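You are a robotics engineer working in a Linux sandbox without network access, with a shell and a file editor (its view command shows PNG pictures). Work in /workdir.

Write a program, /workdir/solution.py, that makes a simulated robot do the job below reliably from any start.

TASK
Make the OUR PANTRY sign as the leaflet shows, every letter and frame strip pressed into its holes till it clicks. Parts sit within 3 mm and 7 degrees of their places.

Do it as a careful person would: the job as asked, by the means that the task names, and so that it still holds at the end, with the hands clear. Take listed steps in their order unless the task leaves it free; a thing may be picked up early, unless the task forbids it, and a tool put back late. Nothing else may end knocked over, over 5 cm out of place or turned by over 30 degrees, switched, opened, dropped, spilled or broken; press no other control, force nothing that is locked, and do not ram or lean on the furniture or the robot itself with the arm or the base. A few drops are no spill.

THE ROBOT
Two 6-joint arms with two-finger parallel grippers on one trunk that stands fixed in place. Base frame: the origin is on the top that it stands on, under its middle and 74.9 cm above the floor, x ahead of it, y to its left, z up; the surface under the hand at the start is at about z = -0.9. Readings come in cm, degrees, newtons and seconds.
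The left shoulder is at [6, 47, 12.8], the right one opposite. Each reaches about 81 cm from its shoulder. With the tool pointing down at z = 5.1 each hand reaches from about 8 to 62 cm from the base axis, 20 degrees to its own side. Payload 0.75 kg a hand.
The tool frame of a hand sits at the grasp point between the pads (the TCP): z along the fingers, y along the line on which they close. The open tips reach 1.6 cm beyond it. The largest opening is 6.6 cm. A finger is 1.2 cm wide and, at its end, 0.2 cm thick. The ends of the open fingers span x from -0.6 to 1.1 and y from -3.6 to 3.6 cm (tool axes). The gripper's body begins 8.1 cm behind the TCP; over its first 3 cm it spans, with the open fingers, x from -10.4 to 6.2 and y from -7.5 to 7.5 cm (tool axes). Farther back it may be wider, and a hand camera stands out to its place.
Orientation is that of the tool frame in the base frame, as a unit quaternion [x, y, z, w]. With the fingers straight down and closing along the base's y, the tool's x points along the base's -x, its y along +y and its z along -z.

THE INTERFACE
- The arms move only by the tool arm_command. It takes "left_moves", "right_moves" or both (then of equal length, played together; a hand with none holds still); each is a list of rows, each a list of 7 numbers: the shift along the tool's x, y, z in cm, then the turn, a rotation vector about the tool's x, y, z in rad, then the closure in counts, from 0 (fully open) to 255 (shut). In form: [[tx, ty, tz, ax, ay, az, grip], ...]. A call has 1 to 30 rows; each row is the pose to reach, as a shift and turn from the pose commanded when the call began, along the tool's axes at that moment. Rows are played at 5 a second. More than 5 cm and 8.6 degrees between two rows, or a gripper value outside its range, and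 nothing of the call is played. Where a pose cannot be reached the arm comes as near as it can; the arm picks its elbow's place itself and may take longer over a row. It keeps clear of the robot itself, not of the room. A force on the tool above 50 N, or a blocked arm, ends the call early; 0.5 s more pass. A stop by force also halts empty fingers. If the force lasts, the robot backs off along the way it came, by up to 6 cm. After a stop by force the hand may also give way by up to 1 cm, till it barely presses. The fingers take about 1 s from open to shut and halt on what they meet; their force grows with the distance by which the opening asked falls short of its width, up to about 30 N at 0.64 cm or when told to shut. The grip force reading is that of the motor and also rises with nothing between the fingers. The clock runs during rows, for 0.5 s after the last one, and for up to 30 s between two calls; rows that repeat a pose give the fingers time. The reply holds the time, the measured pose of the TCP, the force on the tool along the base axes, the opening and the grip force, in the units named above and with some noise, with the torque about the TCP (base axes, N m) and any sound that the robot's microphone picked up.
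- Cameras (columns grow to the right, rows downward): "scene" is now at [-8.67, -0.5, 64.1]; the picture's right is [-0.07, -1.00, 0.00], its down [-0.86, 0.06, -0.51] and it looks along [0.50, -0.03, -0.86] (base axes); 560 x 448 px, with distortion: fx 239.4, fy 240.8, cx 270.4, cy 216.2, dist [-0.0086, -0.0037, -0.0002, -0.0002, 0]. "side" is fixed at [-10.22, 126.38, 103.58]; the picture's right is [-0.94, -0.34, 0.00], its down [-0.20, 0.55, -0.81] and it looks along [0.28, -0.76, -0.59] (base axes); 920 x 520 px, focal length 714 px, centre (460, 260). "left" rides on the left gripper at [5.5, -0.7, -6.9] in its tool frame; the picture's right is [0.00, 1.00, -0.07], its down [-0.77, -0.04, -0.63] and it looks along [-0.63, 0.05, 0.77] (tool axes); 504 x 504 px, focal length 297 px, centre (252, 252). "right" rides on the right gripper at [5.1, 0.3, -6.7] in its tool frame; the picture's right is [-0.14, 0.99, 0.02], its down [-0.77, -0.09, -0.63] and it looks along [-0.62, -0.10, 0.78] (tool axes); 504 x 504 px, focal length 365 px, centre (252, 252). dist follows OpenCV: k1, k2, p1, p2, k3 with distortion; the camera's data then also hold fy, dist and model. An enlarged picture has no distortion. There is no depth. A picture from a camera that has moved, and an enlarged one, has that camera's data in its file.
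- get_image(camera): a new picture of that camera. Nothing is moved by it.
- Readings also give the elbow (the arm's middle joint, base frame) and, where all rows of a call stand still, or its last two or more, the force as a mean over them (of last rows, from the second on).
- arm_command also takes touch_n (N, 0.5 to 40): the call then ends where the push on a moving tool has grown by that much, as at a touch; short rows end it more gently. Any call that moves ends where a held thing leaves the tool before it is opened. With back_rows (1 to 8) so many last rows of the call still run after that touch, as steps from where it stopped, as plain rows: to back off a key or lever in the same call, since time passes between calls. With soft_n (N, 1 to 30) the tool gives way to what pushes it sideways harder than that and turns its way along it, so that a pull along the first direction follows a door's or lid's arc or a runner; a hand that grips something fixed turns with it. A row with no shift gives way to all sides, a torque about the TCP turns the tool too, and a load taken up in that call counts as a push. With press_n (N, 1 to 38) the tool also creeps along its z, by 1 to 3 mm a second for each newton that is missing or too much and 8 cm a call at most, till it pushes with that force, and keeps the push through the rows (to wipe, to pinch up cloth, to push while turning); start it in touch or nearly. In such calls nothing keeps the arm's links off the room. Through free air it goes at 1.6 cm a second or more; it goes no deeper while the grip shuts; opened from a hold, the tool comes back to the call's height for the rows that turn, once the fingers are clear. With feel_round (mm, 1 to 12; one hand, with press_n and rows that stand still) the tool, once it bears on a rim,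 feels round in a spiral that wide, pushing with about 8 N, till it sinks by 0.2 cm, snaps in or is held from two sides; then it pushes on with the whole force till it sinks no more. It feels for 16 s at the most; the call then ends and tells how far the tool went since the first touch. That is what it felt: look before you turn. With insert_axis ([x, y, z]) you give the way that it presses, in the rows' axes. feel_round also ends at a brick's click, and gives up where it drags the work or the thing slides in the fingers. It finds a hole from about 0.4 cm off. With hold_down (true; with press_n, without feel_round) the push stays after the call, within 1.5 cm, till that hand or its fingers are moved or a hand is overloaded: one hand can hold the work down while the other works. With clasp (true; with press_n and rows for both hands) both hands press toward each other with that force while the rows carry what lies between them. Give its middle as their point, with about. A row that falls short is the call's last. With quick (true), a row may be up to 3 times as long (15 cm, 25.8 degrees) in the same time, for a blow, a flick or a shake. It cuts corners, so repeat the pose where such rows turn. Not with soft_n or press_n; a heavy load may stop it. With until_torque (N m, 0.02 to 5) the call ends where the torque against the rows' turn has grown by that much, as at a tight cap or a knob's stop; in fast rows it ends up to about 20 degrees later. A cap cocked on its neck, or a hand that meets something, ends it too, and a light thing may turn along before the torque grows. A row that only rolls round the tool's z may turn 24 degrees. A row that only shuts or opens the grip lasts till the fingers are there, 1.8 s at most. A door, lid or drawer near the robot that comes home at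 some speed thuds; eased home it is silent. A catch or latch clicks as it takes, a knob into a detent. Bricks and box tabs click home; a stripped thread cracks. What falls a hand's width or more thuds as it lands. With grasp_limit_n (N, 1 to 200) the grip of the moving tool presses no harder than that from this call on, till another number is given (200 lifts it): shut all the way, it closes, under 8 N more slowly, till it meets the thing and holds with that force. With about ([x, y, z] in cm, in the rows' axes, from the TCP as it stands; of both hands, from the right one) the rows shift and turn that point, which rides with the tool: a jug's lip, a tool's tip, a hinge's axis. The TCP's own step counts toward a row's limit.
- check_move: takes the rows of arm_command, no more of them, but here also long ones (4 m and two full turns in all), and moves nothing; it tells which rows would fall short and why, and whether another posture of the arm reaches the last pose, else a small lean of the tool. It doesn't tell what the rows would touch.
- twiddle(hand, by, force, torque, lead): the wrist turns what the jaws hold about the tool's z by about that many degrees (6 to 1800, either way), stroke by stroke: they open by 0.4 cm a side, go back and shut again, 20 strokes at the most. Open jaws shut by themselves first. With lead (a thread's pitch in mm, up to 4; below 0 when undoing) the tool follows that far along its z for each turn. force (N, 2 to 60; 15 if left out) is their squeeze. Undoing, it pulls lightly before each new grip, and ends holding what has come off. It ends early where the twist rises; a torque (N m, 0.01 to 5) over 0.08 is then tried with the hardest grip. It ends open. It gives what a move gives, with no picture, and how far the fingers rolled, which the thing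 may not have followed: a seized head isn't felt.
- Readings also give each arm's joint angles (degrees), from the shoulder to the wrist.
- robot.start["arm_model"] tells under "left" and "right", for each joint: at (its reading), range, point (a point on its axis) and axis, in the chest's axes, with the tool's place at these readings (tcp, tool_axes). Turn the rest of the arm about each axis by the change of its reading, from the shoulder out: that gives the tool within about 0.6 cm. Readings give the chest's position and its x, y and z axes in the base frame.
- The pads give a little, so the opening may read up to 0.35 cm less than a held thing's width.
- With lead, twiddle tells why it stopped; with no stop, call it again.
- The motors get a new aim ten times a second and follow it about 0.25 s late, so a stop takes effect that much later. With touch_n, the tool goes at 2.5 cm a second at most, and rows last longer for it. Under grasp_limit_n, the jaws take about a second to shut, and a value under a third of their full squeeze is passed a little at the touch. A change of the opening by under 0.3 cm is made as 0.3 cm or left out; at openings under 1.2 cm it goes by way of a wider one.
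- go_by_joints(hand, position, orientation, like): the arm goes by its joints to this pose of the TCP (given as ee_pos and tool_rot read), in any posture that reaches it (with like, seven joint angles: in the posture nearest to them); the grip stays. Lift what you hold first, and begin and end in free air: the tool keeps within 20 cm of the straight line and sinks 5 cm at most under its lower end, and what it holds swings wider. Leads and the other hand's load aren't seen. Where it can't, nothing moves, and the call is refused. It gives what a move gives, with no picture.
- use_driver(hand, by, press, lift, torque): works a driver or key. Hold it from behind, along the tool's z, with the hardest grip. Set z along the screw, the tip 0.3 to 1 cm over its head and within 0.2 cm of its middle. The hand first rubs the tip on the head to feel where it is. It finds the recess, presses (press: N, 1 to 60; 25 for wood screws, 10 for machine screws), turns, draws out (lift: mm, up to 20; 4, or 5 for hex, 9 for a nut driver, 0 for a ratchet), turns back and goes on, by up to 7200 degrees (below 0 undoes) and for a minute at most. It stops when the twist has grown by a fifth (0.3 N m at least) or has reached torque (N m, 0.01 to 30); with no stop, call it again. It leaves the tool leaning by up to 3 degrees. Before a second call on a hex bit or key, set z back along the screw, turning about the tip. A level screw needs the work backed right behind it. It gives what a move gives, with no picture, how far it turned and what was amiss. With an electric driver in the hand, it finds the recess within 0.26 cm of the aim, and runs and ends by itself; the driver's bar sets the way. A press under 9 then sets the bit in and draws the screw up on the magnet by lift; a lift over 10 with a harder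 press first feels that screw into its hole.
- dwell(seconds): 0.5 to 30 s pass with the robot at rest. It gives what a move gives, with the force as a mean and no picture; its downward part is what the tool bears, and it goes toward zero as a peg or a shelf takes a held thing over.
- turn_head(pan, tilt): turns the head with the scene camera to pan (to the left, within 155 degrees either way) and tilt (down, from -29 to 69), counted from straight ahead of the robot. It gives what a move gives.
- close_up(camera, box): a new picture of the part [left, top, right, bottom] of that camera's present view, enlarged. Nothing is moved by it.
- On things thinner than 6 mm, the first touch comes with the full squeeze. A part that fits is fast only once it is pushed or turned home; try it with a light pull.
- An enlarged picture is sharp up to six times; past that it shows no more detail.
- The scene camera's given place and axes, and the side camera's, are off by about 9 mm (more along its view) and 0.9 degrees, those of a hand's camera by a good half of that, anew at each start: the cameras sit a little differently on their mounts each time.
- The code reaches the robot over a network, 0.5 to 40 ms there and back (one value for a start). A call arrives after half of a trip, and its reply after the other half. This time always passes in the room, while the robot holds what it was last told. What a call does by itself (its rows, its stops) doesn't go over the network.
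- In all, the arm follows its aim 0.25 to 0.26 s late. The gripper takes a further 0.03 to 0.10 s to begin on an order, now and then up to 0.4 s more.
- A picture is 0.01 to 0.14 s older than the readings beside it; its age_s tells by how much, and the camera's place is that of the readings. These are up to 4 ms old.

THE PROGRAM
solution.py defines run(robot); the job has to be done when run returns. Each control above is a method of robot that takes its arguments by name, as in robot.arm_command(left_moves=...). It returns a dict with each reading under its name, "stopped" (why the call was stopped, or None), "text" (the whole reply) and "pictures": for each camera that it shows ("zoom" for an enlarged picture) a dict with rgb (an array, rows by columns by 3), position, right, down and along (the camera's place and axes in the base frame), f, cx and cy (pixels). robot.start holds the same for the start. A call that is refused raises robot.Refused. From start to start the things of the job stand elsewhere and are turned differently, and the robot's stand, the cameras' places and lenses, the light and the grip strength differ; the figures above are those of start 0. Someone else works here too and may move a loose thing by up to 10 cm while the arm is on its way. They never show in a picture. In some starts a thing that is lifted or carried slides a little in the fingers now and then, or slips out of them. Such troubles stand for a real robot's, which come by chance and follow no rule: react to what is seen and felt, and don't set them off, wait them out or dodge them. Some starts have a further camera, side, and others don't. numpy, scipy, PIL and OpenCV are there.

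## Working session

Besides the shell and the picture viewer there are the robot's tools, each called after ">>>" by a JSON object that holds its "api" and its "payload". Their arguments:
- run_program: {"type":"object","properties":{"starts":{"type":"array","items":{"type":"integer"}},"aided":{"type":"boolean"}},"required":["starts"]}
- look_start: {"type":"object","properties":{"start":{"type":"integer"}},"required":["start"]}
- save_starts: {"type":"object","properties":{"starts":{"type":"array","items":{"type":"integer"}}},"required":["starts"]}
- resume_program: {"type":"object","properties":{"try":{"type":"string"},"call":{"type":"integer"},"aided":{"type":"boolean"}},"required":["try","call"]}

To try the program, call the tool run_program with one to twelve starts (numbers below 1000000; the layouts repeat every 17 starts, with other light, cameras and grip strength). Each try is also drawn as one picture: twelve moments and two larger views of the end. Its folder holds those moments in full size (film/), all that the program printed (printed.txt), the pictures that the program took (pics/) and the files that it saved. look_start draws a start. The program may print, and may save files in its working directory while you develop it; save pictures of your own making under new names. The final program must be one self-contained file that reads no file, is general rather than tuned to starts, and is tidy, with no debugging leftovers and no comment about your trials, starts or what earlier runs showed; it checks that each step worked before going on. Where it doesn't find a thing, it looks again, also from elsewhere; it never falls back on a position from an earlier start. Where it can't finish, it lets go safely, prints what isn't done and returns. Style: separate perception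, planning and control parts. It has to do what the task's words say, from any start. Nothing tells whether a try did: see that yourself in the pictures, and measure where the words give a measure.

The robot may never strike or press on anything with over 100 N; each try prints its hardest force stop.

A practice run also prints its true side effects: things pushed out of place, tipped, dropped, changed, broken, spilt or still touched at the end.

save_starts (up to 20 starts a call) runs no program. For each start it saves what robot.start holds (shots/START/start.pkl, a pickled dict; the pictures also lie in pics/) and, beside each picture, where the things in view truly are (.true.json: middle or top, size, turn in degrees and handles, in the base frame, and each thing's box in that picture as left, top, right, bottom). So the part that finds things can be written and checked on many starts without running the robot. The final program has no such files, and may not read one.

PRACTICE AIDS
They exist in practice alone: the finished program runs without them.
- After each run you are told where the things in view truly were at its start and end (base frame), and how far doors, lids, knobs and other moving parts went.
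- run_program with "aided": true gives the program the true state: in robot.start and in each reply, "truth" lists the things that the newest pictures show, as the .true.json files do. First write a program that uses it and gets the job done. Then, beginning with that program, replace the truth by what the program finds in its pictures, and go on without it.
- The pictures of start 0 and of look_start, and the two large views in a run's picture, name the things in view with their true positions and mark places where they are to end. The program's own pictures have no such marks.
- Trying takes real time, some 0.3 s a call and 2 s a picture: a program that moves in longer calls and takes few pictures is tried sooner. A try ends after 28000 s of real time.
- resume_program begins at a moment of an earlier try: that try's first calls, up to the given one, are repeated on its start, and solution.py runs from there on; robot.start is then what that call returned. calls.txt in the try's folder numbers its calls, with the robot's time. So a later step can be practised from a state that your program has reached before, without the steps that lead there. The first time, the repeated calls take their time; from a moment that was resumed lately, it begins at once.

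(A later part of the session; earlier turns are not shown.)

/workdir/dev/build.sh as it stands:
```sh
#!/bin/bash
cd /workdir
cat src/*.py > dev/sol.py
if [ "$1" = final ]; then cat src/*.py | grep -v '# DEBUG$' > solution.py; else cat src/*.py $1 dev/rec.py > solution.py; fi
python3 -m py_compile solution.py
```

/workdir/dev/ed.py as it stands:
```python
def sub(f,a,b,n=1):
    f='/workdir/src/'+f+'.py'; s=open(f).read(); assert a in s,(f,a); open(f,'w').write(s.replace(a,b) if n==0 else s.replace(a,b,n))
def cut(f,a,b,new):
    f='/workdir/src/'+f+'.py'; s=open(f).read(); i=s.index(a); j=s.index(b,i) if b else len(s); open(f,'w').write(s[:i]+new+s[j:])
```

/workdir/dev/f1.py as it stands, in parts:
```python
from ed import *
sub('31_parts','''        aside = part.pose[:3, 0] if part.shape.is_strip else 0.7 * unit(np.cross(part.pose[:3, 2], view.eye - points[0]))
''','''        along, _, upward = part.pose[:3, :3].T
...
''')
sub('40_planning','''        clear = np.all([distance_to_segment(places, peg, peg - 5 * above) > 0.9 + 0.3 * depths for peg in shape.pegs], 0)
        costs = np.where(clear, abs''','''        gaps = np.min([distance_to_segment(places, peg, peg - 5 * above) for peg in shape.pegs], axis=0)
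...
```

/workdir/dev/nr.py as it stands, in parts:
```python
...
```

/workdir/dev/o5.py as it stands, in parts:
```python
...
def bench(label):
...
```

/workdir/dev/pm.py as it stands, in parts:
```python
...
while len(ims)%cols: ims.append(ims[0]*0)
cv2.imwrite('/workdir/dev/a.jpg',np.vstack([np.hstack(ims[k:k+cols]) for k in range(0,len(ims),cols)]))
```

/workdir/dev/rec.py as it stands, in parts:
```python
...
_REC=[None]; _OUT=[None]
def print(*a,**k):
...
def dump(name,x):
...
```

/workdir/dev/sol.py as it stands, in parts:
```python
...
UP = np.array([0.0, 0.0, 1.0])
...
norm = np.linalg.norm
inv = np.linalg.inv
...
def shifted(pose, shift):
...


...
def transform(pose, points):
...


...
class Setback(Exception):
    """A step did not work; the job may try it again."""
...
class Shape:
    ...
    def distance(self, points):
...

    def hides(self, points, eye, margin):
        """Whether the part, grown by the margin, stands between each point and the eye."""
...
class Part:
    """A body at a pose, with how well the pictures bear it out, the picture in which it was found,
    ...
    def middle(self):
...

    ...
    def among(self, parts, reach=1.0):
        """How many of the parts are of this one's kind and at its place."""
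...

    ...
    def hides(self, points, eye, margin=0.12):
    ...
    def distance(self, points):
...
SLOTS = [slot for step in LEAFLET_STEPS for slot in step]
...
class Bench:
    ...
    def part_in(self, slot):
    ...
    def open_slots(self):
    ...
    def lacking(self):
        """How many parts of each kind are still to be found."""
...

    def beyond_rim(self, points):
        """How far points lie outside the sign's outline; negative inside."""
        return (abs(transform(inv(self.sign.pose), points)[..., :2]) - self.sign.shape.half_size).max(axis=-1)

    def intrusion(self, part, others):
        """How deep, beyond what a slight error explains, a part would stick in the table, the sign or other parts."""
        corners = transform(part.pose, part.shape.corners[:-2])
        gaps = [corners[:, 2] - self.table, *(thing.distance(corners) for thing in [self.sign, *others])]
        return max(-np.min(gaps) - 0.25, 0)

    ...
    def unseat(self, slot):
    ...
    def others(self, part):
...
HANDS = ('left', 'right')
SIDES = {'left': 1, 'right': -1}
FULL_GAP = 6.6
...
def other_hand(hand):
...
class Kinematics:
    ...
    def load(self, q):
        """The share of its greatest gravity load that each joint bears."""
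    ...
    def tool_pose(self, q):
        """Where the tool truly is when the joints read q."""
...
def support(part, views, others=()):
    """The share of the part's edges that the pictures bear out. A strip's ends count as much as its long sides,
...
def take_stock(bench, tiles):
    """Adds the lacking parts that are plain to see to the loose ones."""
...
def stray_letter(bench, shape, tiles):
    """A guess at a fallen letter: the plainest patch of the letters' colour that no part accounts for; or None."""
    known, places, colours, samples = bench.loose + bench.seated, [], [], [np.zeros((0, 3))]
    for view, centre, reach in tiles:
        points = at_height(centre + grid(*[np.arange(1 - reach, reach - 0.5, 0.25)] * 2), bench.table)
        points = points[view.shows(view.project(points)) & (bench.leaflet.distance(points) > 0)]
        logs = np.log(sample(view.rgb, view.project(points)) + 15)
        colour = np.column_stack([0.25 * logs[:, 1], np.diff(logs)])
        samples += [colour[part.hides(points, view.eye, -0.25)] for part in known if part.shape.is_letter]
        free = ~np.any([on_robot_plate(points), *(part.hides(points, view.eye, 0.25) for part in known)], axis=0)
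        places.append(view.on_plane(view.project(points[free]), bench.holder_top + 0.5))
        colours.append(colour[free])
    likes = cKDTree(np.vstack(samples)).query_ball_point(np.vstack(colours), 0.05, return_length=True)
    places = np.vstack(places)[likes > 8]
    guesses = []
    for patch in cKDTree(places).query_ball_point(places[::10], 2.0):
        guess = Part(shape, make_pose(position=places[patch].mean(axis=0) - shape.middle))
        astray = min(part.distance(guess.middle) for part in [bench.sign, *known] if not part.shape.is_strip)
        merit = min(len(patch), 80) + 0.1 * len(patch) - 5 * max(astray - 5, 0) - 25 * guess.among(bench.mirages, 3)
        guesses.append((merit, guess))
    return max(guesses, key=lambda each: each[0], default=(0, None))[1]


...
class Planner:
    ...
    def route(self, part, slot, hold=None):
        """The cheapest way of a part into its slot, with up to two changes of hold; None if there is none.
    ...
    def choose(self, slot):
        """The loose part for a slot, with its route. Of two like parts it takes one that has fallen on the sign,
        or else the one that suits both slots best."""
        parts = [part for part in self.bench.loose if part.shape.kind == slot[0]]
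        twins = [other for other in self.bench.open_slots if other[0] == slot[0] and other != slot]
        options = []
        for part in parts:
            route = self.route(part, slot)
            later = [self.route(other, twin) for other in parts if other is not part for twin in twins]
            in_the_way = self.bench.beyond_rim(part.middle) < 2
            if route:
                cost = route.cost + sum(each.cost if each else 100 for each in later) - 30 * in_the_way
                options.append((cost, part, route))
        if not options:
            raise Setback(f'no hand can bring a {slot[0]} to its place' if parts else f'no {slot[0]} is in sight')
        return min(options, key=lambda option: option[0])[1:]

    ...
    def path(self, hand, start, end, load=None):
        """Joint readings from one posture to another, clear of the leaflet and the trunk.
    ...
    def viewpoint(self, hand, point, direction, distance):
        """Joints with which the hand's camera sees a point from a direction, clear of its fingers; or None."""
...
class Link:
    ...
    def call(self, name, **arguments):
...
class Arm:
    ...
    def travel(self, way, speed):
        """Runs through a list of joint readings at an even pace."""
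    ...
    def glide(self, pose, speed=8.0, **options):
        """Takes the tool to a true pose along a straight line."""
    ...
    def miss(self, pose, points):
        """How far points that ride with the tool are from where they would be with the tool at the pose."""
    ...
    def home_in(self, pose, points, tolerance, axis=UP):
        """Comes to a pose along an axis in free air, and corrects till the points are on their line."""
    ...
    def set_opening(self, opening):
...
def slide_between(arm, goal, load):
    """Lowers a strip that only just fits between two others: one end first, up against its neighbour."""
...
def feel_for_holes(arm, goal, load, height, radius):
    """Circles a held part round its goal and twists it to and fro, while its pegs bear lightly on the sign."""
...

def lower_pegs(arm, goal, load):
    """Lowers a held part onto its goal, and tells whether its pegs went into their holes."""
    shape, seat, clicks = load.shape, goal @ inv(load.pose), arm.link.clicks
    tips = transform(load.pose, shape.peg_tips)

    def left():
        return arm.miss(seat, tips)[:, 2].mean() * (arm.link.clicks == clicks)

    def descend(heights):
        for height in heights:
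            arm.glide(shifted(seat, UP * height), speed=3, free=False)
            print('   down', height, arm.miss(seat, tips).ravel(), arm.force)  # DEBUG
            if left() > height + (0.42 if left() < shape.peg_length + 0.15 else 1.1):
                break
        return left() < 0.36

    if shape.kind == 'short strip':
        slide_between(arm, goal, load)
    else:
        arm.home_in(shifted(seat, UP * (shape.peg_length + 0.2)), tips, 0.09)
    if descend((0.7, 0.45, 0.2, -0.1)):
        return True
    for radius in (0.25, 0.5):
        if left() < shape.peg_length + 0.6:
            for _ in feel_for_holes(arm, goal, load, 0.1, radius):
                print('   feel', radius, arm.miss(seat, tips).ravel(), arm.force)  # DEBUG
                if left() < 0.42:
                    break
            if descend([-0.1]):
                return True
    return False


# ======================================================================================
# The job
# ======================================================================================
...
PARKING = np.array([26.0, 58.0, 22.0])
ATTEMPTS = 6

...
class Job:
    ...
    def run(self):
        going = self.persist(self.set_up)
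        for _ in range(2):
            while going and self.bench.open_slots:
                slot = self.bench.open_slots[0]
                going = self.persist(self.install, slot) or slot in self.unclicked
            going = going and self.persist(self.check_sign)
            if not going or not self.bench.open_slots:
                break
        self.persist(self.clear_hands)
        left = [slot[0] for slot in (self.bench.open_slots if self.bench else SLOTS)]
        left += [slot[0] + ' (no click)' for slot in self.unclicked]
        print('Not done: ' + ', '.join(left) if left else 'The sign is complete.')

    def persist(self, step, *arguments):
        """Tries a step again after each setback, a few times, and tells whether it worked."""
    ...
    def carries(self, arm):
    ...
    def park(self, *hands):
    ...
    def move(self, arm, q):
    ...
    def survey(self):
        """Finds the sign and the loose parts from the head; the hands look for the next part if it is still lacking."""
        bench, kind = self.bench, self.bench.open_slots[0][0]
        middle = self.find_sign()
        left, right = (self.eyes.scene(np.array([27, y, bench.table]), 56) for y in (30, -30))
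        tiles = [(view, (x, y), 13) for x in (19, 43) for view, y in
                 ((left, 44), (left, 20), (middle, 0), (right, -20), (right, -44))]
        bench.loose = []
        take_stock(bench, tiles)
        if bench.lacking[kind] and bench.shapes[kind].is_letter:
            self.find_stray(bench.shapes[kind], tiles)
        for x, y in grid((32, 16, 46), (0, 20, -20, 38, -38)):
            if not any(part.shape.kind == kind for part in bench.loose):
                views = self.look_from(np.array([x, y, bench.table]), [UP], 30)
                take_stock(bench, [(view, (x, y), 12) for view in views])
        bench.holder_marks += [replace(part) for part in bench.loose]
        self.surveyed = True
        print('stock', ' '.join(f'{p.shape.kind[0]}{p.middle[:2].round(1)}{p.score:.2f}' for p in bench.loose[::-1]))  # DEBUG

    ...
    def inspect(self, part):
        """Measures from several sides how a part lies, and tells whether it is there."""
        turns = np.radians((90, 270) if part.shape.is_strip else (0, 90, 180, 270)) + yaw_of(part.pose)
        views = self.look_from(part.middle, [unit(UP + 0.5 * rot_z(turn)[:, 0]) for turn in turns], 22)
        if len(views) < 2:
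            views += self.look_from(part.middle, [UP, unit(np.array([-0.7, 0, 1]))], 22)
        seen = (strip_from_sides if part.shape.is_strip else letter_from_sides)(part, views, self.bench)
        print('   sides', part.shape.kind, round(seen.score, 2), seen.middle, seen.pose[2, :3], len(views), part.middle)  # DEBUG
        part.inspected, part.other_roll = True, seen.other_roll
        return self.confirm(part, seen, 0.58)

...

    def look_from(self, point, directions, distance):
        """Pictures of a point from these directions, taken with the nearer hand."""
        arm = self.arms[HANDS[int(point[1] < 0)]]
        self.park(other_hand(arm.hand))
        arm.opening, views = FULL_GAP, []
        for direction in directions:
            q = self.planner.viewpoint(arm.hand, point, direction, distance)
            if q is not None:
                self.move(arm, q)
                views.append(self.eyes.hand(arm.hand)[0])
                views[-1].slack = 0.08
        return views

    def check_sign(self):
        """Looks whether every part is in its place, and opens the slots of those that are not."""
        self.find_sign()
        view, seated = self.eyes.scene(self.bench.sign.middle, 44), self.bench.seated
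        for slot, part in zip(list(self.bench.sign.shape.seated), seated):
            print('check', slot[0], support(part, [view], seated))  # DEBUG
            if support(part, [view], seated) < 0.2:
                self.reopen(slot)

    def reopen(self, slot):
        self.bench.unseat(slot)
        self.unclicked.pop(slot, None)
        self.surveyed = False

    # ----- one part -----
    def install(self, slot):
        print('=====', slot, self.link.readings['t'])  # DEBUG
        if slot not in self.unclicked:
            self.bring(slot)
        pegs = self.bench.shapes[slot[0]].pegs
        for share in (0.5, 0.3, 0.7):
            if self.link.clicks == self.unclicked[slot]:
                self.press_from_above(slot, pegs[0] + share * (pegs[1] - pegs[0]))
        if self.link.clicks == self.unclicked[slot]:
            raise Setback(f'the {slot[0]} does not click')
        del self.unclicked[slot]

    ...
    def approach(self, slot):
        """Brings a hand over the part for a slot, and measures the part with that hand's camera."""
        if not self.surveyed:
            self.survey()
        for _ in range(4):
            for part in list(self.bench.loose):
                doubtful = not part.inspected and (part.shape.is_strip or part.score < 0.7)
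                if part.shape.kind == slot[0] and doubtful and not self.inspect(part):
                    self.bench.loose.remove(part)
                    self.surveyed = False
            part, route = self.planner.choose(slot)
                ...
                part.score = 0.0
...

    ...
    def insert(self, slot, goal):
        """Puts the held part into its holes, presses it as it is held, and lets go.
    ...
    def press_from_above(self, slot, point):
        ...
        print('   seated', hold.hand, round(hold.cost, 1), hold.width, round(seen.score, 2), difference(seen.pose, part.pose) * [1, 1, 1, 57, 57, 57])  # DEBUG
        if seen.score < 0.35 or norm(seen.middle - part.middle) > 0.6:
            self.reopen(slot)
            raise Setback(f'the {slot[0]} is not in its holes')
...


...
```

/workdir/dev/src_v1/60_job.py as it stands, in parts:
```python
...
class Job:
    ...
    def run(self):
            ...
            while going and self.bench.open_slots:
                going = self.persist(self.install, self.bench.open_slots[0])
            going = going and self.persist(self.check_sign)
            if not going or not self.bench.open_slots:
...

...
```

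```bash
cd /workdir && cat > /tmp/p1.py <<'EOF'
import sys; sys.path.insert(0,'/workdir/dev')
from ed import *
# 1: strips
cut('50_control','def lower_pegs(',None,'''def lower_pegs(arm, goal, load):
    """Lowers a held part onto its goal, and tells whether its pegs went into their holes.
    A strip has to get deeper than a letter to show this, as it sinks half way with only one peg in."""
    shape, seat, clicks = load.shape, goal @ inv(load.pose), arm.link.clicks
    tips = transform(load.pose, shape.peg_tips)

    def left():
        return arm.miss(seat, tips)[:, 2].mean() * (arm.link.clicks == clicks)

    def descend(heights):
        for height in heights:
            arm.glide(shifted(seat, UP * height), speed=3, free=False)
            print('   down', height, arm.miss(seat, tips).ravel(), arm.force)  # DEBUG
            if left() > height + (0.42 if left() < shape.peg_length + 0.15 else 1.1):
                break
        return left() < (0.25 if shape.is_strip else 0.36)

    if shape.kind == 'short strip':
        slide_between(arm, goal, load)
    else:
        arm.home_in(shifted(seat, UP * (shape.peg_length + 0.2)), tips, 0.09)
    if descend((0.7, 0.45, 0.2, -0.1)):
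        return True
    for radius in (0.25, 0.5):
        if left() < shape.peg_length + 0.6:
            for _ in feel_for_holes(arm, goal, load, 0.1, radius):
                print('   feel', radius, arm.miss(seat, tips).ravel(), arm.force)  # DEBUG
                if left() < 0.42 and descend([-0.1]):
                    return True
            if descend([-0.1]) or left() < 0.36:
                return True
    return False


''')
# 2: askew
sub('60_job','''        if seen.score < 0.35 or norm(seen.middle - part.middle) > 0.6:
''','''        first, second = transform(seen.pose, part.shape.pegs) - transform(part.pose, part.shape.pegs)
        if seen.score < 0.35 or norm(seen.middle - part.middle) > 0.6 or norm(first - second) > 0.45:
''')
sub('60_job','''        if self.link.clicks == self.unclicked[slot]:
            raise Setback(f'the {slot[0]} does not click')
''','''        if self.link.clicks == self.unclicked[slot]:
            self.reopen(slot)
            raise Setback(f'the {slot[0]} does not click')
''')
sub('60_job','''                slot = self.bench.open_slots[0]
                going = self.persist(self.install, slot) or slot in self.unclicked
''','''                going = self.persist(self.install, self.bench.open_slots[0])
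''')
sub('60_job','''    def reopen(self, slot):
        self.bench.unseat(slot)
''','''    def reopen(self, slot):
        """Takes the part in a slot for a loose one again."""
        self.bench.loose.append(self.bench.part_in(slot))
        self.bench.unseat(slot)
''')
sub('60_job','ATTEMPTS = 6','ATTEMPTS = 8')
# 3: views
cut('60_job','    def look_from(','    def check_sign','''    def look_from(self, point, directions, distance):
        """Pictures of a point from these directions, each taken with the nearer hand that gets there."""
        views = {}
        for hand in sorted(HANDS, key=lambda hand: -SIDES[hand] * point[1]):
            for index, direction in enumerate(directions):
                q = None if index in views else self.planner.viewpoint(hand, point, direction, distance)
                if q is not None:
                    self.park(other_hand(hand))
                    self.arms[hand].opening = FULL_GAP
                    self.move(self.arms[hand], q)
                    views[index] = self.eyes.hand(hand)[0]
                    views[index].slack = 0.08
        return list(views.values())

''')
sub('60_job','        if len(views) < 2:\n','        if len(views) < len(turns):\n')
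# 4: covered letters
sub('31_parts','''    known, places, colours, samples = bench.loose + bench.seated, [], [], [np.zeros((0, 3))]
    for view, centre, reach in tiles:
''','''    known, places, colours, samples = bench.loose + bench.seated, [], [], [np.zeros((0, 3))]
    for view, centre, reach in tiles:
        plain = [part for part in known if part.shape.is_strip or support(part, [view], known) > 0.62]
''')
sub('31_parts','*(part.hides(points, view.eye, 0.25) for part in known)]','*(part.hides(points, view.eye, 0.25) for part in plain)]')
sub('31_parts','''"""A guess at a fallen letter: the plainest patch of the letters' colour that no part accounts for; or None."""''','''"""A guess at a fallen letter, or None: the likeliest patch of the letters' colour that no part in plain view
    accounts for."""''')
# 5: fallen twin
sub('40_planning','''Of two like parts it takes one that has fallen on the sign,
        or else the one that suits both slots best."""''','''Of two like parts it takes one that has fallen in the way,
        or else the one that suits both slots best."""''')
sub('40_planning','''            in_the_way = self.bench.beyond_rim(part.middle) < 2
            if route:
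                cost = route.cost + sum(each.cost if each else 100 for each in later) - 30 * in_the_way
                options.append((cost, part, route))
''','''            urgency = self.bench.in_the_way(part) * (20 + 5 * (part.middle[2] - self.bench.table))
            if route:
                options.append((route.cost + sum(each.cost if each else 100 for each in later) - urgency, part, route))
''')
sub('11_kit','''    def intrusion(self''','''    def in_the_way(self, part):
        """Whether a loose part lies on the sign or, if it is a letter, on another part."""
        corners = transform(part.pose, part.shape.corners)
        touching = any(other.distance(corners).min() < 0.1 for other in self.others(part))
        return self.beyond_rim(part.middle) < 2 or (part.shape.is_letter and touching)

    def intrusion(self''')
# 6: hidden letters
sub('60_job','''        bench.loose = []
        take_stock(bench, tiles)
''','''        before, bench.loose = bench.loose, []
        take_stock(bench, tiles)
        bench.presume(before)
''')
sub('11_kit','''    def beyond_rim(self''','''    def presume(self, parts):
        """Takes parts that are no longer seen for hidden, till a closer look shows otherwise."""
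        for part in parts:
            if self.lacking[part.shape.kind] and not part.among(self.loose, 2.0):
                self.loose.append(Part(part.shape, part.pose))

    def beyond_rim(self''')
EOF
python3 /tmp/p1.py && dev/build.sh && diff <(cat dev/src_v7/*.py) dev/sol.py | grep -c '^[<>]'; grep -n "SIDES\|HANDS =" src/20_robot.py src/00_geometry.py | head
```

```text
75
src/20_robot.py:5:HANDS = ('left', 'right')
src/20_robot.py:6:SIDES = {'left': 1, 'right': -1}
src/20_robot.py:59:        self.hand, self.side = hand, SIDES[hand]
```

```bash
cd /workdir && cat > /tmp/p2.py <<'EOF'
import sys; sys.path.insert(0,'/workdir/dev')
from ed import *
sub('60_job','''                doubtful = not part.inspected and (part.shape.is_strip or part.score < 0.7)
                if part.shape.kind == slot[0] and doubtful and not self.inspect(part):
''','''                doubtful = part.shape.is_strip or part.score < 0.7 or self.bench.in_the_way(part)
                if part.shape.kind == slot[0] and doubtful and not (part.inspected or self.inspect(part)):
''')
EOF
python3 /tmp/p2.py; cat > dev/e13.py <<'EOF'

# experiment: open the fingers while a letter is over other letters; strips are left out
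_move = Job.move
_done = set()
def _dropping_move(self, arm, q):
    slot = self.bench.open_slots[0] if self.bench and self.bench.open_slots else None
    if not self.carries(arm) or slot in _done:
        return _move(self, arm, q)
    rng = np.random.default_rng(int(self.link.readings['t'] * 10))
    way = self.planner.path(arm.hand, arm.aim, q, self.grip.load)
    letters = [p for p in self.bench.loose + self.bench.seated if p.shape.is_letter]
    near = [k for k, w in enumerate(way) if min(norm((arm.kinematics.tool_pose(w) @ self.grip.load.pose)[:2, 3] - p.middle[:2]) for p in letters) < 3.0]
    _done.add(slot)
    if not near or rng.random() > 0.8:
        return _move(self, arm, q)
    k = int(rng.choice(near))
    print('DROP', slot[0], k)
    arm.travel(way[:k + 1], 14)
    arm.set_opening(self.grip.hold.width + 1)
    self.link.call('dwell', seconds=1)
    raise Setback('dropped on purpose')
Job.move = _dropping_move
_inspect = Job.inspect
def _logged_inspect(self, part):
    n = _REC[0].n
    state = (n, part.shape.kind, part.pose, self.bench.sign.pose, list(self.bench.sign.shape.seated), [(p.shape.kind, p.pose) for p in self.bench.loose])
    ok = _inspect(self, part)
    _INS.append(state + (_REC[0].n, ok, part.pose)); dump('ins', _INS)
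    return ok
_INS = []
Job.inspect = _logged_inspect
def run(robot):
    job = Job(robot)
    going = job.persist(job.set_up)
    for slot in SLOTS[:9]:
        going = going and job.persist(job.install, slot)
    job.persist(job.clear_hands)
    _bi.print('letters done' if going else 'FAILED', len(job.bench.seated))
EOF
dev/build.sh dev/e13.py
```

```text
(no output)
```

>>> {"api": "run_program", "payload": {"starts": [17,19,20,21,24,26], "aided": true}}

```text
start 17: the program ran to its end; ended at 1068 s after 485 calls; force stops 0; side effects: none; picture: runs/025_start17/film.png
truly, at the start (base frame, cm): sign board middle [36.4, -2.7, -0.3], turned 178.0 degrees; o-shaped letter middle [38.0, 27.7, 0.7], turned 95.0 degrees; u-shaped letter middle [30.1, 32.4, 0.7], turned -85.0 degrees; r-shaped letter middle [45.4, 28.3, 0.7], turned -85.0 degrees; p-shaped letter middle [37.5, 33.1, 0.7], turned -84.0 degrees; a-shaped letter middle [31.0, 21.7, 0.7], turned -85.0 degrees; n-shaped letter middle [45.0, 33.7, 0.7], turned 95.0 degrees; t-shaped letter middle [38.0, 20.2, 0.7], turned -4.0 degrees; r-shaped letter middle [30.6, 27.1, 0.7], turned -85.0 degrees; y-shaped letter middle [45.9, 23.0, 0.7], turned -85.0 degrees; long frame strip middle [34.8, -28.8, 0.9], turned 179.0 degrees; long frame strip middle [34.7, -36.8, 0.9], turned 179.0 degrees; short frame strip middle [34.7, -32.8, 0.9], turned 89.0 degrees; short frame strip middle [34.6, -40.9, 0.9], turned -90.0 degrees; letter board middle [38.0, 27.7, -0.2], turned -85.0 degrees; pantry sign leaflet middle [65.6, -1.1, 12.4], turned -93.0 degrees
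truly, at the end (base frame, cm): sign board middle [36.7, -3.3, -0.3], turned 178.0 degrees; o-shaped letter middle [41.1, -6.9, 0.7], turned -1.0 degrees; u-shaped letter middle [36.6, -6.8, 0.7], turned 178.0 degrees; r-shaped letter middle [32.0, -6.6, 0.7], turned 178.0 degrees; p-shaped letter middle [48.0, -0.2, 0.7], turned 178.0 degrees; a-shaped letter middle [43.5, 0.0, 0.7], turned 178.0 degrees; n-shaped letter middle [39.0, 0.1, 0.7], turned 178.0 degrees; t-shaped letter middle [34.5, 0.3, 0.7], turned 179.0 degrees; r-shaped letter middle [30.0, 0.4, 0.7], turned 178.0 degrees; y-shaped letter middle [25.6, 0.6, 0.7], turned 178.0 degrees; long frame strip middle [34.8, -28.8, 0.9], turned 179.0 degrees; long frame strip middle [34.7, -36.8, 0.9], turned 179.0 degrees; short frame strip middle [34.7, -32.8, 0.9], turned 89.0 degrees; short frame strip middle [34.6, -40.9, 0.9], turned -90.0 degrees; striped tea towel middle [12.4, -81.7, 1.6], its own corners [[23.2, -88.9, 0.7], [12.5, -76.1, -0.2], [16.4, -75.8, 0.8], [3.8, -92.6, -0.2]], 29% lying open; frame board middle [34.7, -34.8, -0.2], turned -91.0 degrees
letters done 9

start 19: the program ran to its end; ended at 2633 s after 1014 calls; force stops 0; side effects: none; picture: runs/025_start19/film.png
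truly, at the start (base frame, cm): sign board middle [35.2, -7.0, 0.5], turned -82.0 degrees; o-shaped letter middle [33.1, 26.2, 1.5], turned 100.0 degrees; u-shaped letter middle [24.8, 30.2, 1.5], turned -80.0 degrees; r-shaped letter middle [40.5, 27.5, 1.5], turned -80.0 degrees; p-shaped letter middle [32.1, 31.5, 1.5], turned -80.0 degrees; a-shaped letter middle [26.7, 19.6, 1.5], turned -80.0 degrees; n-shaped letter middle [39.5, 32.9, 1.5], turned 100.0 degrees; t-shaped letter middle [34.1, 21.0, 1.5], turned -80.0 degrees; r-shaped letter middle [25.7, 24.8, 1.5], turned -80.0 degrees; y-shaped letter middle [41.5, 22.3, 1.5], turned -80.0 degrees; long frame strip middle [38.4, -29.5, 1.7], turned -174.0 degrees; long frame strip middle [39.2, -37.6, 1.7], turned -174.0 degrees; short frame strip middle [38.8, -33.6, 1.7], turned 96.0 degrees; short frame strip middle [39.6, -41.6, 1.7], turned 96.0 degrees; letter board middle [33.1, 26.2, 0.6], turned -80.0 degrees; frame board middle [39.0, -35.6, 0.6], turned -84.0 degrees
truly, at the end (base frame, cm): sign board middle [35.2, -7.0, 0.5], turned -83.0 degrees; o-shaped letter middle [38.1, -2.0, 1.4], turned -82.0 degrees; u-shaped letter middle [38.7, -6.5, 1.4], turned -82.0 degrees; r-shaped letter middle [38.6, 22.4, 2.6], turned -76.0 degrees; p-shaped letter middle [30.3, 3.8, 1.4], turned -83.0 degrees; a-shaped letter middle [30.8, -0.7, 1.4], turned -82.0 degrees; n-shaped letter middle [31.4, -5.2, 1.4], turned 97.0 degrees; t-shaped letter middle [34.0, 21.0, 1.5], turned -80.0 degrees; r-shaped letter middle [39.2, -11.1, 1.4], turned -82.0 degrees; y-shaped letter middle [41.5, 22.3, 1.5], turned -80.0 degrees; long frame strip middle [38.4, -29.5, 1.7], turned -174.0 degrees; long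 frame strip middle [39.2, -37.6, 1.7], turned -174.0 degrees; short frame strip middle [38.8, -33.6, 1.7], turned 96.0 degrees; short frame strip middle [39.6, -41.6, 1.7], turned 96.0 degrees; striped tea towel middle [23.3, -85.2, 2.3], its own corners [[35.0, -90.8, 1.5], [22.7, -79.6, 0.6], [26.5, -78.8, 1.6], [16.3, -97.1, 0.6]], 29% lying open; frame board middle [39.0, -35.6, 0.6], turned -84.0 degrees
FAILED 6

start 20: the program ran to its end; ended at 2278 s after 849 calls; force stops 0; side effects: none; picture: runs/025_start20/film.png
truly, at the start (base frame, cm): sign board middle [30.7, -0.6, 0.1], turned 173.0 degrees; o-shaped letter middle [35.7, 29.3, 1.1], turned -92.0 degrees; u-shaped letter middle [28.4, 35.0, 1.1], turned -92.0 degrees; r-shaped letter middle [43.1, 28.9, 1.1], turned -92.0 degrees; p-shaped letter middle [35.8, 34.7, 1.1], turned -93.0 degrees; a-shaped letter middle [27.9, 24.2, 1.1], turned -92.0 degrees; n-shaped letter middle [43.3, 34.4, 1.1], turned 88.0 degrees; t-shaped letter middle [35.4, 23.9, 1.1], turned -92.0 degrees; r-shaped letter middle [28.2, 29.6, 1.1], turned -92.0 degrees; y-shaped letter middle [42.9, 23.6, 1.1], turned -92.0 degrees; long frame strip middle [21.4, -20.9, 1.3], turned 179.0 degrees; long frame strip middle [21.2, -28.9, 1.3], turned 179.0 degrees; short frame strip middle [21.3, -24.9, 1.3], turned 89.0 degrees; short frame strip middle [21.1, -33.0, 1.3], turned 89.0 degrees; frame board middle [21.3, -26.9, 0.2], turned -91.0 degrees; letter board middle [35.6, 29.3, 0.2], turned -92.0 degrees
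truly, at the end (base frame, cm): sign board middle [30.8, -0.7, 0.1], turned 173.0 degrees; o-shaped letter middle [34.9, -4.7, 1.1], turned -6.0 degrees; u-shaped letter middle [30.4, -4.2, 1.1], turned 173.0 degrees; r-shaped letter middle [43.1, 29.1, 1.1], turned -94.0 degrees; p-shaped letter middle [35.9, 34.9, 1.1], turned -93.0 degrees; a-shaped letter middle [37.9, 2.0, 1.1], turned 174.0 degrees; n-shaped letter middle [39.8, 25.3, 2.0], turned 89.0 degrees; t-shaped letter middle [35.3, 24.1, 1.1], turned -92.0 degrees; r-shaped letter middle [25.8, -3.7, 1.1], turned 173.0 degrees; y-shaped letter middle [42.9, 23.8, 1.1], turned -93.0 degrees; long frame strip middle [21.4, -20.9, 1.3], turned 179.0 degrees; long frame strip middle [21.2, -28.9, 1.3], turned 179.0 degrees; short frame strip middle [21.3, -24.9, 1.3], turned 89.0 degrees; short frame strip middle [21.1, -33.0, 1.3], turned 89.0 degrees; striped tea towel middle [-0.4, -74.6, 2.0], its own corners [[9.7, -82.9, 1.1], [0.3, -69.1, 0.2], [4.2, -69.1, 1.2], [-10.0, -84.6, 0.2]], 29% lying open; letter board middle [35.6, 29.5, 0.2], turned -93.0 degrees
FAILED 4

start 21: the program ran to its end; ended at 1440 s after 622 calls; force stops 2, the hardest at 62 N; side effects: none; picture: runs/025_start21/film.png
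truly, at the start (base frame, cm): sign board middle [28.2, -5.1, 0.3], turned -94.0 degrees; o-shaped letter middle [40.2, 24.4, 1.4], turned -104.0 degrees; u-shaped letter middle [33.6, 32.2, 1.4], turned -104.0 degrees; r-shaped letter middle [48.2, 22.4, 1.4], turned -104.0 degrees; p-shaped letter middle [41.6, 30.2, 1.4], turned -104.0 degrees; a-shaped letter middle [30.8, 20.6, 1.4], turned -104.0 degrees; n-shaped letter middle [49.7, 28.3, 1.4], turned 76.0 degrees; t-shaped letter middle [38.8, 18.6, 1.4], turned -104.0 degrees; r-shaped letter middle [32.2, 26.3, 1.4], turned -104.0 degrees; y-shaped letter middle [46.9, 16.7, 1.4], turned -104.0 degrees; long frame strip middle [36.3, -27.7, 1.7], turned -172.0 degrees; long frame strip middle [37.5, -36.5, 1.7], turned -172.0 degrees; short frame strip middle [36.9, -32.1, 1.7], turned 98.0 degrees; short frame strip middle [38.1, -41.0, 1.7], turned 98.0 degrees; letter board middle [40.2, 24.4, 0.4], turned -104.0 degrees; frame board middle [37.2, -34.3, 0.4], turned -82.0 degrees
truly, at the end (base frame, cm): sign board middle [28.3, -5.2, 0.3], turned -94.0 degrees; o-shaped letter middle [32.5, -0.4, 1.4], turned -94.0 degrees; u-shaped letter middle [32.1, -5.5, 1.4], turned -94.0 degrees; r-shaped letter middle [31.7, -10.6, 1.4], turned -94.0 degrees; p-shaped letter middle [25.3, 7.5, 1.4], turned -94.0 degrees; a-shaped letter middle [25.0, 2.5, 1.4], turned -93.0 degrees; n-shaped letter middle [24.6, -2.5, 1.4], turned 86.0 degrees; t-shaped letter middle [24.2, -7.4, 1.4], turned -94.0 degrees; r-shaped letter middle [23.8, -12.4, 1.4], turned -95.0 degrees; y-shaped letter middle [23.5, -17.4, 1.4], turned -94.0 degrees; long frame strip middle [36.3, -27.7, 1.7], turned -172.0 degrees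; long frame strip middle [37.5, -36.5, 1.7], turned -172.0 degrees; short frame strip middle [36.9, -32.1, 1.7], turned 98.0 degrees; short frame strip middle [38.1, -41.0, 1.7], turned 98.0 degrees; frame board middle [37.2, -34.3, 0.4], turned -82.0 degrees; striped tea towel middle [6.5, -80.1, 2.1], its own corners [[16.9, -88.0, 1.3], [7.0, -74.5, 0.3], [11.0, -74.5, 1.4], [-2.8, -90.4, 0.3]], 29% lying open
letters done 9

start 24: the program ran to its end; ended at 877 s after 455 calls; force stops 0; side effects: none; picture: runs/025_start24/film.png
truly, at the start (base frame, cm): sign board middle [31.3, -15.9, 0.5], turned -177.0 degrees; o-shaped letter middle [35.1, 20.0, 1.6], turned 98.0 degrees; u-shaped letter middle [26.5, 24.6, 1.6], turned -82.0 degrees; r-shaped letter middle [43.0, 21.0, 1.6], turned -83.0 degrees; p-shaped letter middle [34.3, 25.6, 1.6], turned -83.0 degrees; a-shaped letter middle [28.0, 13.3, 1.6], turned -83.0 degrees; n-shaped letter middle [42.2, 26.6, 1.6], turned 97.0 degrees; t-shaped letter middle [35.9, 14.3, 1.6], turned -82.0 degrees; r-shaped letter middle [27.2, 18.9, 1.6], turned -83.0 degrees; y-shaped letter middle [43.7, 15.4, 1.6], turned -82.0 degrees; long frame strip middle [37.1, -35.2, 1.8], turned -169.0 degrees; long frame strip middle [38.7, -43.6, 1.8], turned -169.0 degrees; short frame strip middle [37.9, -39.4, 1.8], turned 101.0 degrees; short frame strip middle [39.5, -47.8, 1.8], turned 101.0 degrees; letter board middle [35.1, 20.0, 0.6], turned -82.0 degrees; pantry sign leaflet middle [61.2, -6.5, 13.1], turned -91.0 degrees
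truly, at the end (base frame, cm): sign board middle [31.3, -15.9, 0.5], turned -177.0 degrees; o-shaped letter middle [36.3, -19.3, 1.5], turned 3.0 degrees; u-shaped letter middle [31.5, -19.6, 1.5], turned -177.0 degrees; r-shaped letter middle [26.6, -19.8, 1.5], turned -177.0 degrees; p-shaped letter middle [43.0, -11.6, 1.5], turned -178.0 degrees; a-shaped letter middle [38.3, -11.8, 1.5], turned -177.0 degrees; n-shaped letter middle [33.5, -12.0, 1.5], turned 3.0 degrees; t-shaped letter middle [28.7, -12.3, 1.5], turned -177.0 degrees; r-shaped letter middle [23.9, -12.5, 1.5], turned -177.0 degrees; y-shaped letter middle [19.1, -12.8, 1.5], turned -176.0 degrees; long frame strip middle [37.1, -35.2, 1.8], turned -169.0 degrees; long frame strip middle [38.7, -43.6, 1.8], turned -169.0 degrees; short frame strip middle [37.9, -39.4, 1.8], turned 101.0 degrees; short frame strip middle [39.5, -47.8, 1.8], turned 101.0 degrees; frame board middle [38.3, -41.5, 0.6], turned -79.0 degrees; striped tea towel middle [10.4, -87.9, 2.3], its own corners [[21.4, -95.0, 1.5], [10.5, -82.4, 0.5], [14.4, -82.0, 1.6], [2.0, -99.0, 0.6]], 29% lying open
letters done 9

start 26: the program ran to its end; ended at 1263 s after 573 calls; force stops 0; side effects: none; picture: runs/025_start26/film.png
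truly, at the start (base frame, cm): sign board middle [27.6, -2.0, -0.2], turned 172.0 degrees; o-shaped letter middle [32.7, 26.9, 0.8], turned 82.0 degrees; u-shaped letter middle [26.1, 33.2, 0.8], turned -98.0 degrees; r-shaped letter middle [40.0, 25.7, 0.8], turned -98.0 degrees; p-shaped letter middle [33.4, 32.2, 0.8], turned -99.0 degrees; a-shaped letter middle [24.5, 22.6, 0.8], turned -98.0 degrees; n-shaped letter middle [40.8, 31.0, 0.8], turned 81.0 degrees; t-shaped letter middle [31.9, 21.6, 0.8], turned -98.0 degrees; r-shaped letter middle [25.3, 27.9, 0.8], turned -98.0 degrees; y-shaped letter middle [39.3, 20.5, 0.8], turned -98.0 degrees; long frame strip middle [39.5, -32.4, 1.0], turned 180.0 degrees; long frame strip middle [39.5, -40.5, 1.0], turned 180.0 degrees; short frame strip middle [39.5, -36.5, 1.0], turned 90.0 degrees; short frame strip middle [41.8, -22.4, 0.0], turned -93.0 degrees; letter board middle [32.7, 26.9, -0.1], turned -98.0 degrees; pantry sign leaflet middle [62.7, 1.5, 12.5], turned -91.0 degrees
truly, at the end (base frame, cm): sign board middle [27.6, -2.0, -0.2], turned 172.0 degrees; o-shaped letter middle [31.6, -6.1, 0.8], turned -9.0 degrees; u-shaped letter middle [27.1, -5.4, 0.8], turned 172.0 degrees; r-shaped letter middle [21.4, 2.5, 0.8], turned 172.0 degrees; p-shaped letter middle [39.2, -0.2, 0.8], turned 172.0 degrees; a-shaped letter middle [34.8, 0.5, 0.8], turned 172.0 degrees; n-shaped letter middle [30.3, 1.1, 0.8], turned 172.0 degrees; t-shaped letter middle [25.9, 1.8, 0.8], turned 171.0 degrees; r-shaped letter middle [22.5, -4.7, 0.8], turned 172.0 degrees; y-shaped letter middle [17.0, 3.1, 0.8], turned 172.0 degrees; long frame strip middle [39.5, -32.4, 1.0], turned 180.0 degrees; long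 frame strip middle [39.5, -40.5, 1.0], turned 180.0 degrees; short frame strip middle [39.5, -36.5, 1.0], turned 90.0 degrees; short frame strip middle [41.8, -22.4, 0.0], turned -93.0 degrees; frame board middle [39.5, -38.5, -0.1], turned -90.0 degrees; striped tea towel middle [11.9, -81.1, 1.7], its own corners [[23.0, -87.9, 0.8], [11.8, -75.5, -0.1], [15.7, -75.0, 0.9], [3.7, -92.3, -0.1]], 29% lying open
letters done 9
```

```bash
cd /workdir; for s in 17 19 20 21 24 26; do echo "#### $s"; grep -E "DROP|Setback|sides|Traceback" runs/025_start$s/log.txt | grep -v "on purpose" | sed -e 's/  */ /g' | cut -c1-110; done
```

```text
#### 17
[87] DROP R 2
[105] sides R 0.38 [30.75 24.21 1.07] [-0.43 0.12 0.9 ] 4 [31.87 24.98 0.94]
[114] sides R 0.38 [30.69 24.51 2.02] [ 0.7 -0.07 0.71] 4 [31.87 24.98 0.94]
[123] sides R 0.34 [30.76 24.22 1.02] [-0.44 0.12 0.89] 4 [31.87 24.98 0.94]
[157] DROP O 4
[175] sides O 0.41 [30.46 24.96 1.96] [ 0.89 0.16 -0.43] 4 [32.01 24.98 0.94]
[184] sides O 0.69 [27.08 17.05 0.97] [ 1. -0.02 0. ] 4 [27.02 17.2 0.94]
[220] sides O 0.88 [15.84 -5.97 0.43] [-0.29 -0.21 0.93] 4 [15.51 -5.88 1.09]
[278] DROP N 6
[297] sides N 0.76 [42.21 24.13 1.9 ] [-0.25 -0.17 0.95] 4 [43.23 25.11 0.94]
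[353] Setback: no R is in sight
[369] sides R 0.69 [30.79 25.42 2.39] [ 1. 0.01 -0. ] 4 [31.67 26.01 0.94]
[401] sides R 0.83 [24.97 -3.62 1.71] [0.2 0.17 0.97] 4 [25.43 -4.24 2.52]
#### 19
[63] DROP U 6
[82] sides U 0.83 [29.23 19.63 3.21] [ 0.14 -0.5 0.85] 4 [30.06 20.1 1.75]
[118] DROP R 19
[137] sides R 0.76 [ 38.66 -10.17 2.88] [-0.65 -0.15 0.74] 4 [ 39.52 -10.23 1.75]
[172] DROP O 5
[193] sides O 0.91 [36.01 14.2 0.54] [ 0.01 -0. -1. ] 4 [35.24 13.95 1.73]
[225] sides O 0.83 [14.9 -6.11 1.89] [ 0.04 -1. 0. ] 4 [14.62 -6.51 2.21]
[259] sides O 0.86 [15.39 7.06 1.3 ] [-0.29 -0.24 0.93] 4 [14.67 7.31 2.09]
[326] DROP N 17
[346] sides N 0.84 [33.52 1.17 3. ] [0.16 0.52 0.84] 4 [34.41 1.31 1.75]
[381] DROP P 7
[399] sides P 0.76 [31.3 24.21 3.19] [ 1. -0.02 0. ] 4 [31.85 24.54 1.75]
[434] sides P 0.86 [34.5 5.02 2.55] [ 0.23 -0.16 0.96] 4 [35.4 4.78 3.34]
[474] sides R 0.89 [40.04 27.77 1.97] [-0. -0. 1.] 4 [40.06 27.78 1.88]
[484] DROP R 3
[502] sides R 0.34 [37.93 22.99 2.27] [-0.44 -0.51 -0.74] 4 [39.36 24.15 1.75]
[511] sides R 0.31 [37.85 22.95 2.31] [-0.43 -0.52 -0.74] 4 [39.36 24.15 1.75]
[520] sides R 0.4 [37.74 23.41 3.53] [-0.33 -0.81 -0.49] 4 [39.36 24.15 1.75]
[563] Setback: no R is in sight
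[577] sides R 0.32 [37.84 22.95 2.23] [-0.47 -0.48 -0.74] 4 [39.29 24.08 1.75]
[586] sides R 0.34 [37.85 22.95 2.27] [-0.46 -0.48 -0.75] 4 [39.29 24.08 1.75]
[595] sides R 0.41 [37.89 23.63 3.43] [-0.2 -0.85 -0.48] 4 [39.29 24.08 1.75]
[638] Setback: no R is in sight
[652] sides R 0.31 [37.95 23.19 2.95] [-0.35 -0.65 -0.67] 4 [39.07 24.09 1.75]
[661] sides R 0.31 [37.93 23.14 2.98] [-0.35 -0.63 -0.69] 4 [39.07 24.09 1.75]
[670] sides R 0.31 [37.88 22.95 2.35] [-0.41 -0.54 -0.74] 4 [39.07 24.09 1.75]
[713] Setback: no R is in sight
[727] sides R 0.36 [37.8 23.49 3.5 ] [ 0.85 -0.2 -0.48] 4 [39.33 24.07 1.75]
[736] sides R 0.31 [37.91 22.96 2.25] [-0.48 -0.5 -0.72] 4 [39.33 24.07 1.75]
[745] sides R 0.41 [37.74 23.42 3.52] [-0.32 -0.82 -0.48] 4 [39.33 24.07 1.75]
[788] Setback: no R is in sight
[802] sides R 0.3 [37.86 22.95 2.25] [-0.46 -0.48 -0.74] 4 [39.29 24.08 1.75]
[811] sides R 0.31 [37.84 22.95 2.3 ] [-0.46 -0.5 -0.73] 4 [39.29 24.08 1.75]
[820] sides R 0.33 [37.93 23.22 3.07] [-0.32 -0.68 -0.66] 4 [39.29 24.08 1.75]
[863] Setback: no R is in sight
[877] sides R 0.35 [37.9 23.48 3.52] [ 0.09 0.87 -0.48] 4 [39.4 24.19 1.75]
[886] sides R 0.37 [37.9 23.48 3.51] [ 0.09 0.87 -0.48] 4 [39.4 24.19 1.75]
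[895] sides R 0.4 [37.56 23.37 3.45] [-0.16 -0.87 -0.48] 4 [39.4 24.19 1.75]
[938] Setback: no R is in sight
[952] sides R 0.32 [37.93 23.22 3.04] [-0.34 -0.68 -0.65] 4 [39.17 24.1 1.75]
[961] sides R 0.32 [37.81 22.92 2.28] [-0.41 -0.51 -0.76] 4 [39.17 24.1 1.75]
[970] sides R 0.41 [37.85 23.6 3.52] [-0.21 -0.86 -0.47] 4 [39.17 24.1 1.75]
[1013] Setback: no R is in sight
#### 20
[85] DROP R 3
[103] sides R 0.81 [29.42 30.28 1.41] [ 0. -0.01 -1. ] 4 [29.77 30.23 1.34]
[139] sides R 0.82 [19.73 -0.6 2.8 ] [-0.04 -1. -0. ] 4 [19.66 -0.43 3.02]
[172] sides R 0.8 [22.91 -4.87 2.1 ] [-0.26 -0.21 0.94] 4 [22.99 -5.44 2.75]
[209] DROP O 2
[228] sides O 0.72 [38.26 30.48 2.06] [0.29 0.2 0.94] 4 [38.42 30.92 1.34]
[290] DROP N 6
[309] sides N 0.34 [40.4 25.73 1.58] [-0.4 -0.53 -0.75] 4 [40.83 25.98 1.34]
[318] sides N 0.32 [40.44 25.74 1.64] [-0.42 -0.49 -0.77] 4 [40.83 25.98 1.34]
[327] sides N 0.32 [40.48 25.75 1.72] [-0.42 -0.45 -0.79] 4 [40.83 25.98 1.34]
[370] Setback: no N is in sight
[384] sides N 0.3 [40.47 25.75 1.64] [-0.42 -0.51 -0.75] 4 [40.87 26.11 1.34]
[395] sides N 0.26 [ 41.35 -12.74 2.05] [-0.91 0.01 0.4 ] 4 [ 41.5 -10.52 1.34]
[405] sides N 0.26 [21.93 11.45 2.18] [-0.92 -0.01 0.39] 4 [20.43 9.25 1.34]
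[448] Setback: no N is in sight
[463] sides N 0.28 [13.69 -2.1 2.25] [ 0.91 -0. -0.42] 4 [15.41 -4.04 1.34]
[473] sides N 0.05 [21.1 8.24 3.73] [-0.28 0.93 0.23] 4 [20.43 5.85 1.34]
[486] sides N 0.06 [45.07 2.94 2.8 ] [ 0.1 0.94 -0.32] 5 [44.13 3.42 1.34]
[529] Setback: no N is in sight
[546] sides N 0.27 [ 48.11 -10.73 1.68] [ 0.78 0.23 -0.58] 5 [45.59 -7.52 1.34]
[556] sides N 0.3 [40.51 25.78 1.71] [ 0.39 0.5 -0.77] 4 [41.16 25.91 1.34]
[567] sides N 0.28 [13.71 -2.01 2.26] [ 0.91 -0. -0.42] 4 [15.41 -4.04 1.34]
[611] Setback: no N is in sight
[625] sides N 0.25 [20.62 11.6 2.23] [ 0.92 0. -0.4 ] 4 [20.68 9.37 1.34]
[638] sides N 0.09 [45.88 4.93 4.21] [ 0.04 -0.21 0.98] 5 [44.13 3.42 1.34]
[646] sides N 0.31 [40.45 25.77 1.65] [ 0.39 0.52 -0.76] 4 [41.12 25.77 1.34]
[689] Setback: no N is in sight
[703] sides N 0.14 [22.17 3.95 1.92] [ 0.02 0.76 -0.65] 4 [21.53 1.96 1.34]
[713] sides N 0.19 [37.64 2.48 0.67] [-0.02 0.01 1. ] 4 [34.77 0.74 1.34]
[723] sides N 0.15 [22.18 3.97 1.92] [ 0.01 0.76 -0.65] 4 [21.53 1.96 1.34]
[766] Setback: no N is in sight
[781] sides N 0.32 [29.21 -1.97 2.93] [ 0.87 -0.32 -0.38] 4 [30.4 1.11 1.34]
[793] sides N 0.29 [ 48.09 -10.36 1.75] [ 0.81 0.07 -0.58] 5 [45.63 -7.44 1.34]
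[804] sides N 0.15 [29.2 -1.68 3.15] [-0.52 0.48 0.71] 4 [30.4 1.11 1.34]
[848] Setback: no N is in sight
#### 21
[90] DROP R 2
[108] sides R 0.26 [31.93 24.29 3.56] [ 0.91 0.39 -0.12] 4 [33.14 23.85 1.55]
[117] sides R 0.26 [31.92 24.23 3.51] [ 0.91 0.4 -0.12] 4 [33.14 23.85 1.55]
[126] sides R 0.27 [31.93 24.3 3.51] [ 0.91 0.4 -0.12] 4 [33.14 23.85 1.55]
[181] DROP O 3
[200] sides O 0.35 [31.42 24.31 2.84] [ 0.52 0.68 -0.52] 4 [33.05 23.67 1.55]
[209] sides O 0.77 [39.11 21.55 2.55] [-0.3 -0.23 0.93] 4 [38.88 21.81 1.55]
[248] Setback: the left arm stopped: stopped in row 3 (left hand): the force on the tool passed its limit at 6
[267] sides A 0.61 [30.76 20.46 1.82] [-0.01 -0. 1. ] 4 [30.75 20.48 1.81]
[272] Setback: the left arm stopped: stopped in row 5 (left hand): the force on the tool passed its limit at 5
[291] sides A 0.63 [30.77 20.45 1.81] [-0.01 -0. 1. ] 4 [30.77 20.47 1.81]
[297] Setback: the fingers met something on their way to the A
[315] sides A 0.61 [30.78 20.4 1.82] [-0. -0. 1.] 4 [30.77 20.42 1.82]
[351] DROP N 8
[370] sides N 0.61 [38.95 14.09 1.71] [0.52 0.07 0.85] 4 [39.1 13.47 1.55]
[417] Setback: no R is in sight
[432] sides R 0.69 [29.59 22.76 3.18] [ 1. 0.01 -0. ] 4 [30.16 22.81 1.55]
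[466] sides R 0.81 [13.22 9.76 1.14] [0.27 0.2 0.94] 4 [13.17 8.58 2.16]
[512] DROP T 16
[532] sides T 0.87 [28.41 -2.52 3.43] [-0.01 -1. 0. ] 4 [28.38 -2.71 1.55]
[577] DROP Y 14
[597] sides Y 0.97 [30.46 -7.57 3.2 ] [ 0.01 -0. 1. ] 4 [32.85 -5.72 1.55]
#### 24
[62] sides U 0.93 [25.99 24.68 1.88] [ 0. -0. 1.] 4 [26.06 24.73 1.84]
[72] DROP U 2
[90] sides U 0.79 [27.51 21.7 3.1 ] [ 0.57 -0.06 0.82] 4 [28.85 22.55 1.69]
[119] sides U 0.87 [14.96 5.81 1.18] [ 0.2 -0.15 0.97] 4 [14.99 5.89 1.35]
[179] sides R 0.79 [29.8 -0.13 1.3 ] [0.22 0.18 0.96] 4 [29.79 -0.13 1.36]
[216] DROP O 8
[235] sides O 0.84 [30.45 11.92 2.69] [0.39 0.18 0.91] 4 [30.3 11.34 1.69]
[348] sides P 0.87 [14.67 6.27 1.24] [ 0.22 -0.16 0.96] 4 [14.68 6.29 1.32]
#### 26
[62] DROP U 2
[80] sides U 0.42 [41.27 31.12 0.88] [ 0.01 -0.19 0.98] 4 [40.87 28.47 1.17]
[80] Setback: no U is in sight
[95] sides U 0.76 [28.47 31.24 2.33] [ 1. -0.01 -0. ] 4 [29.18 31.72 1.03]
[130] sides U 0.89 [16.77 -1.29 1.73] [ 0.2 -0.16 0.97] 4 [16.94 -1.22 1.3 ]
[166] DROP R 2
[185] sides R 0.75 [25.13 25.79 2.46] [0.64 0.14 0.76] 4 [26.02 26.43 1.03]
[222] DROP O 3
[241] sides O 0.8 [35.19 23.37 1.98] [-0.46 -0.16 0.88] 4 [36.32 23.6 1.03]
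[313] DROP N 7
[331] sides N 0.7 [37.03 21.2 2.29] [ 0.01 -0.02 1. ] 4 [38.63 21.3 1.03]
[396] DROP R 3
[414] sides R 0.83 [38.66 27.76 1.12] [ 0.01 -0.01 -1. ] 4 [39.07 27.45 1.03]
[453] sides R 0.86 [15.53 -2.69 2.54] [0.05 1. 0. ] 4 [15.69 -2.63 2.75]
[487] sides R 0.84 [38.93 -6.82 1.84] [0.22 0.18 0.96] 4 [38.95 -6.78 1.88]
```

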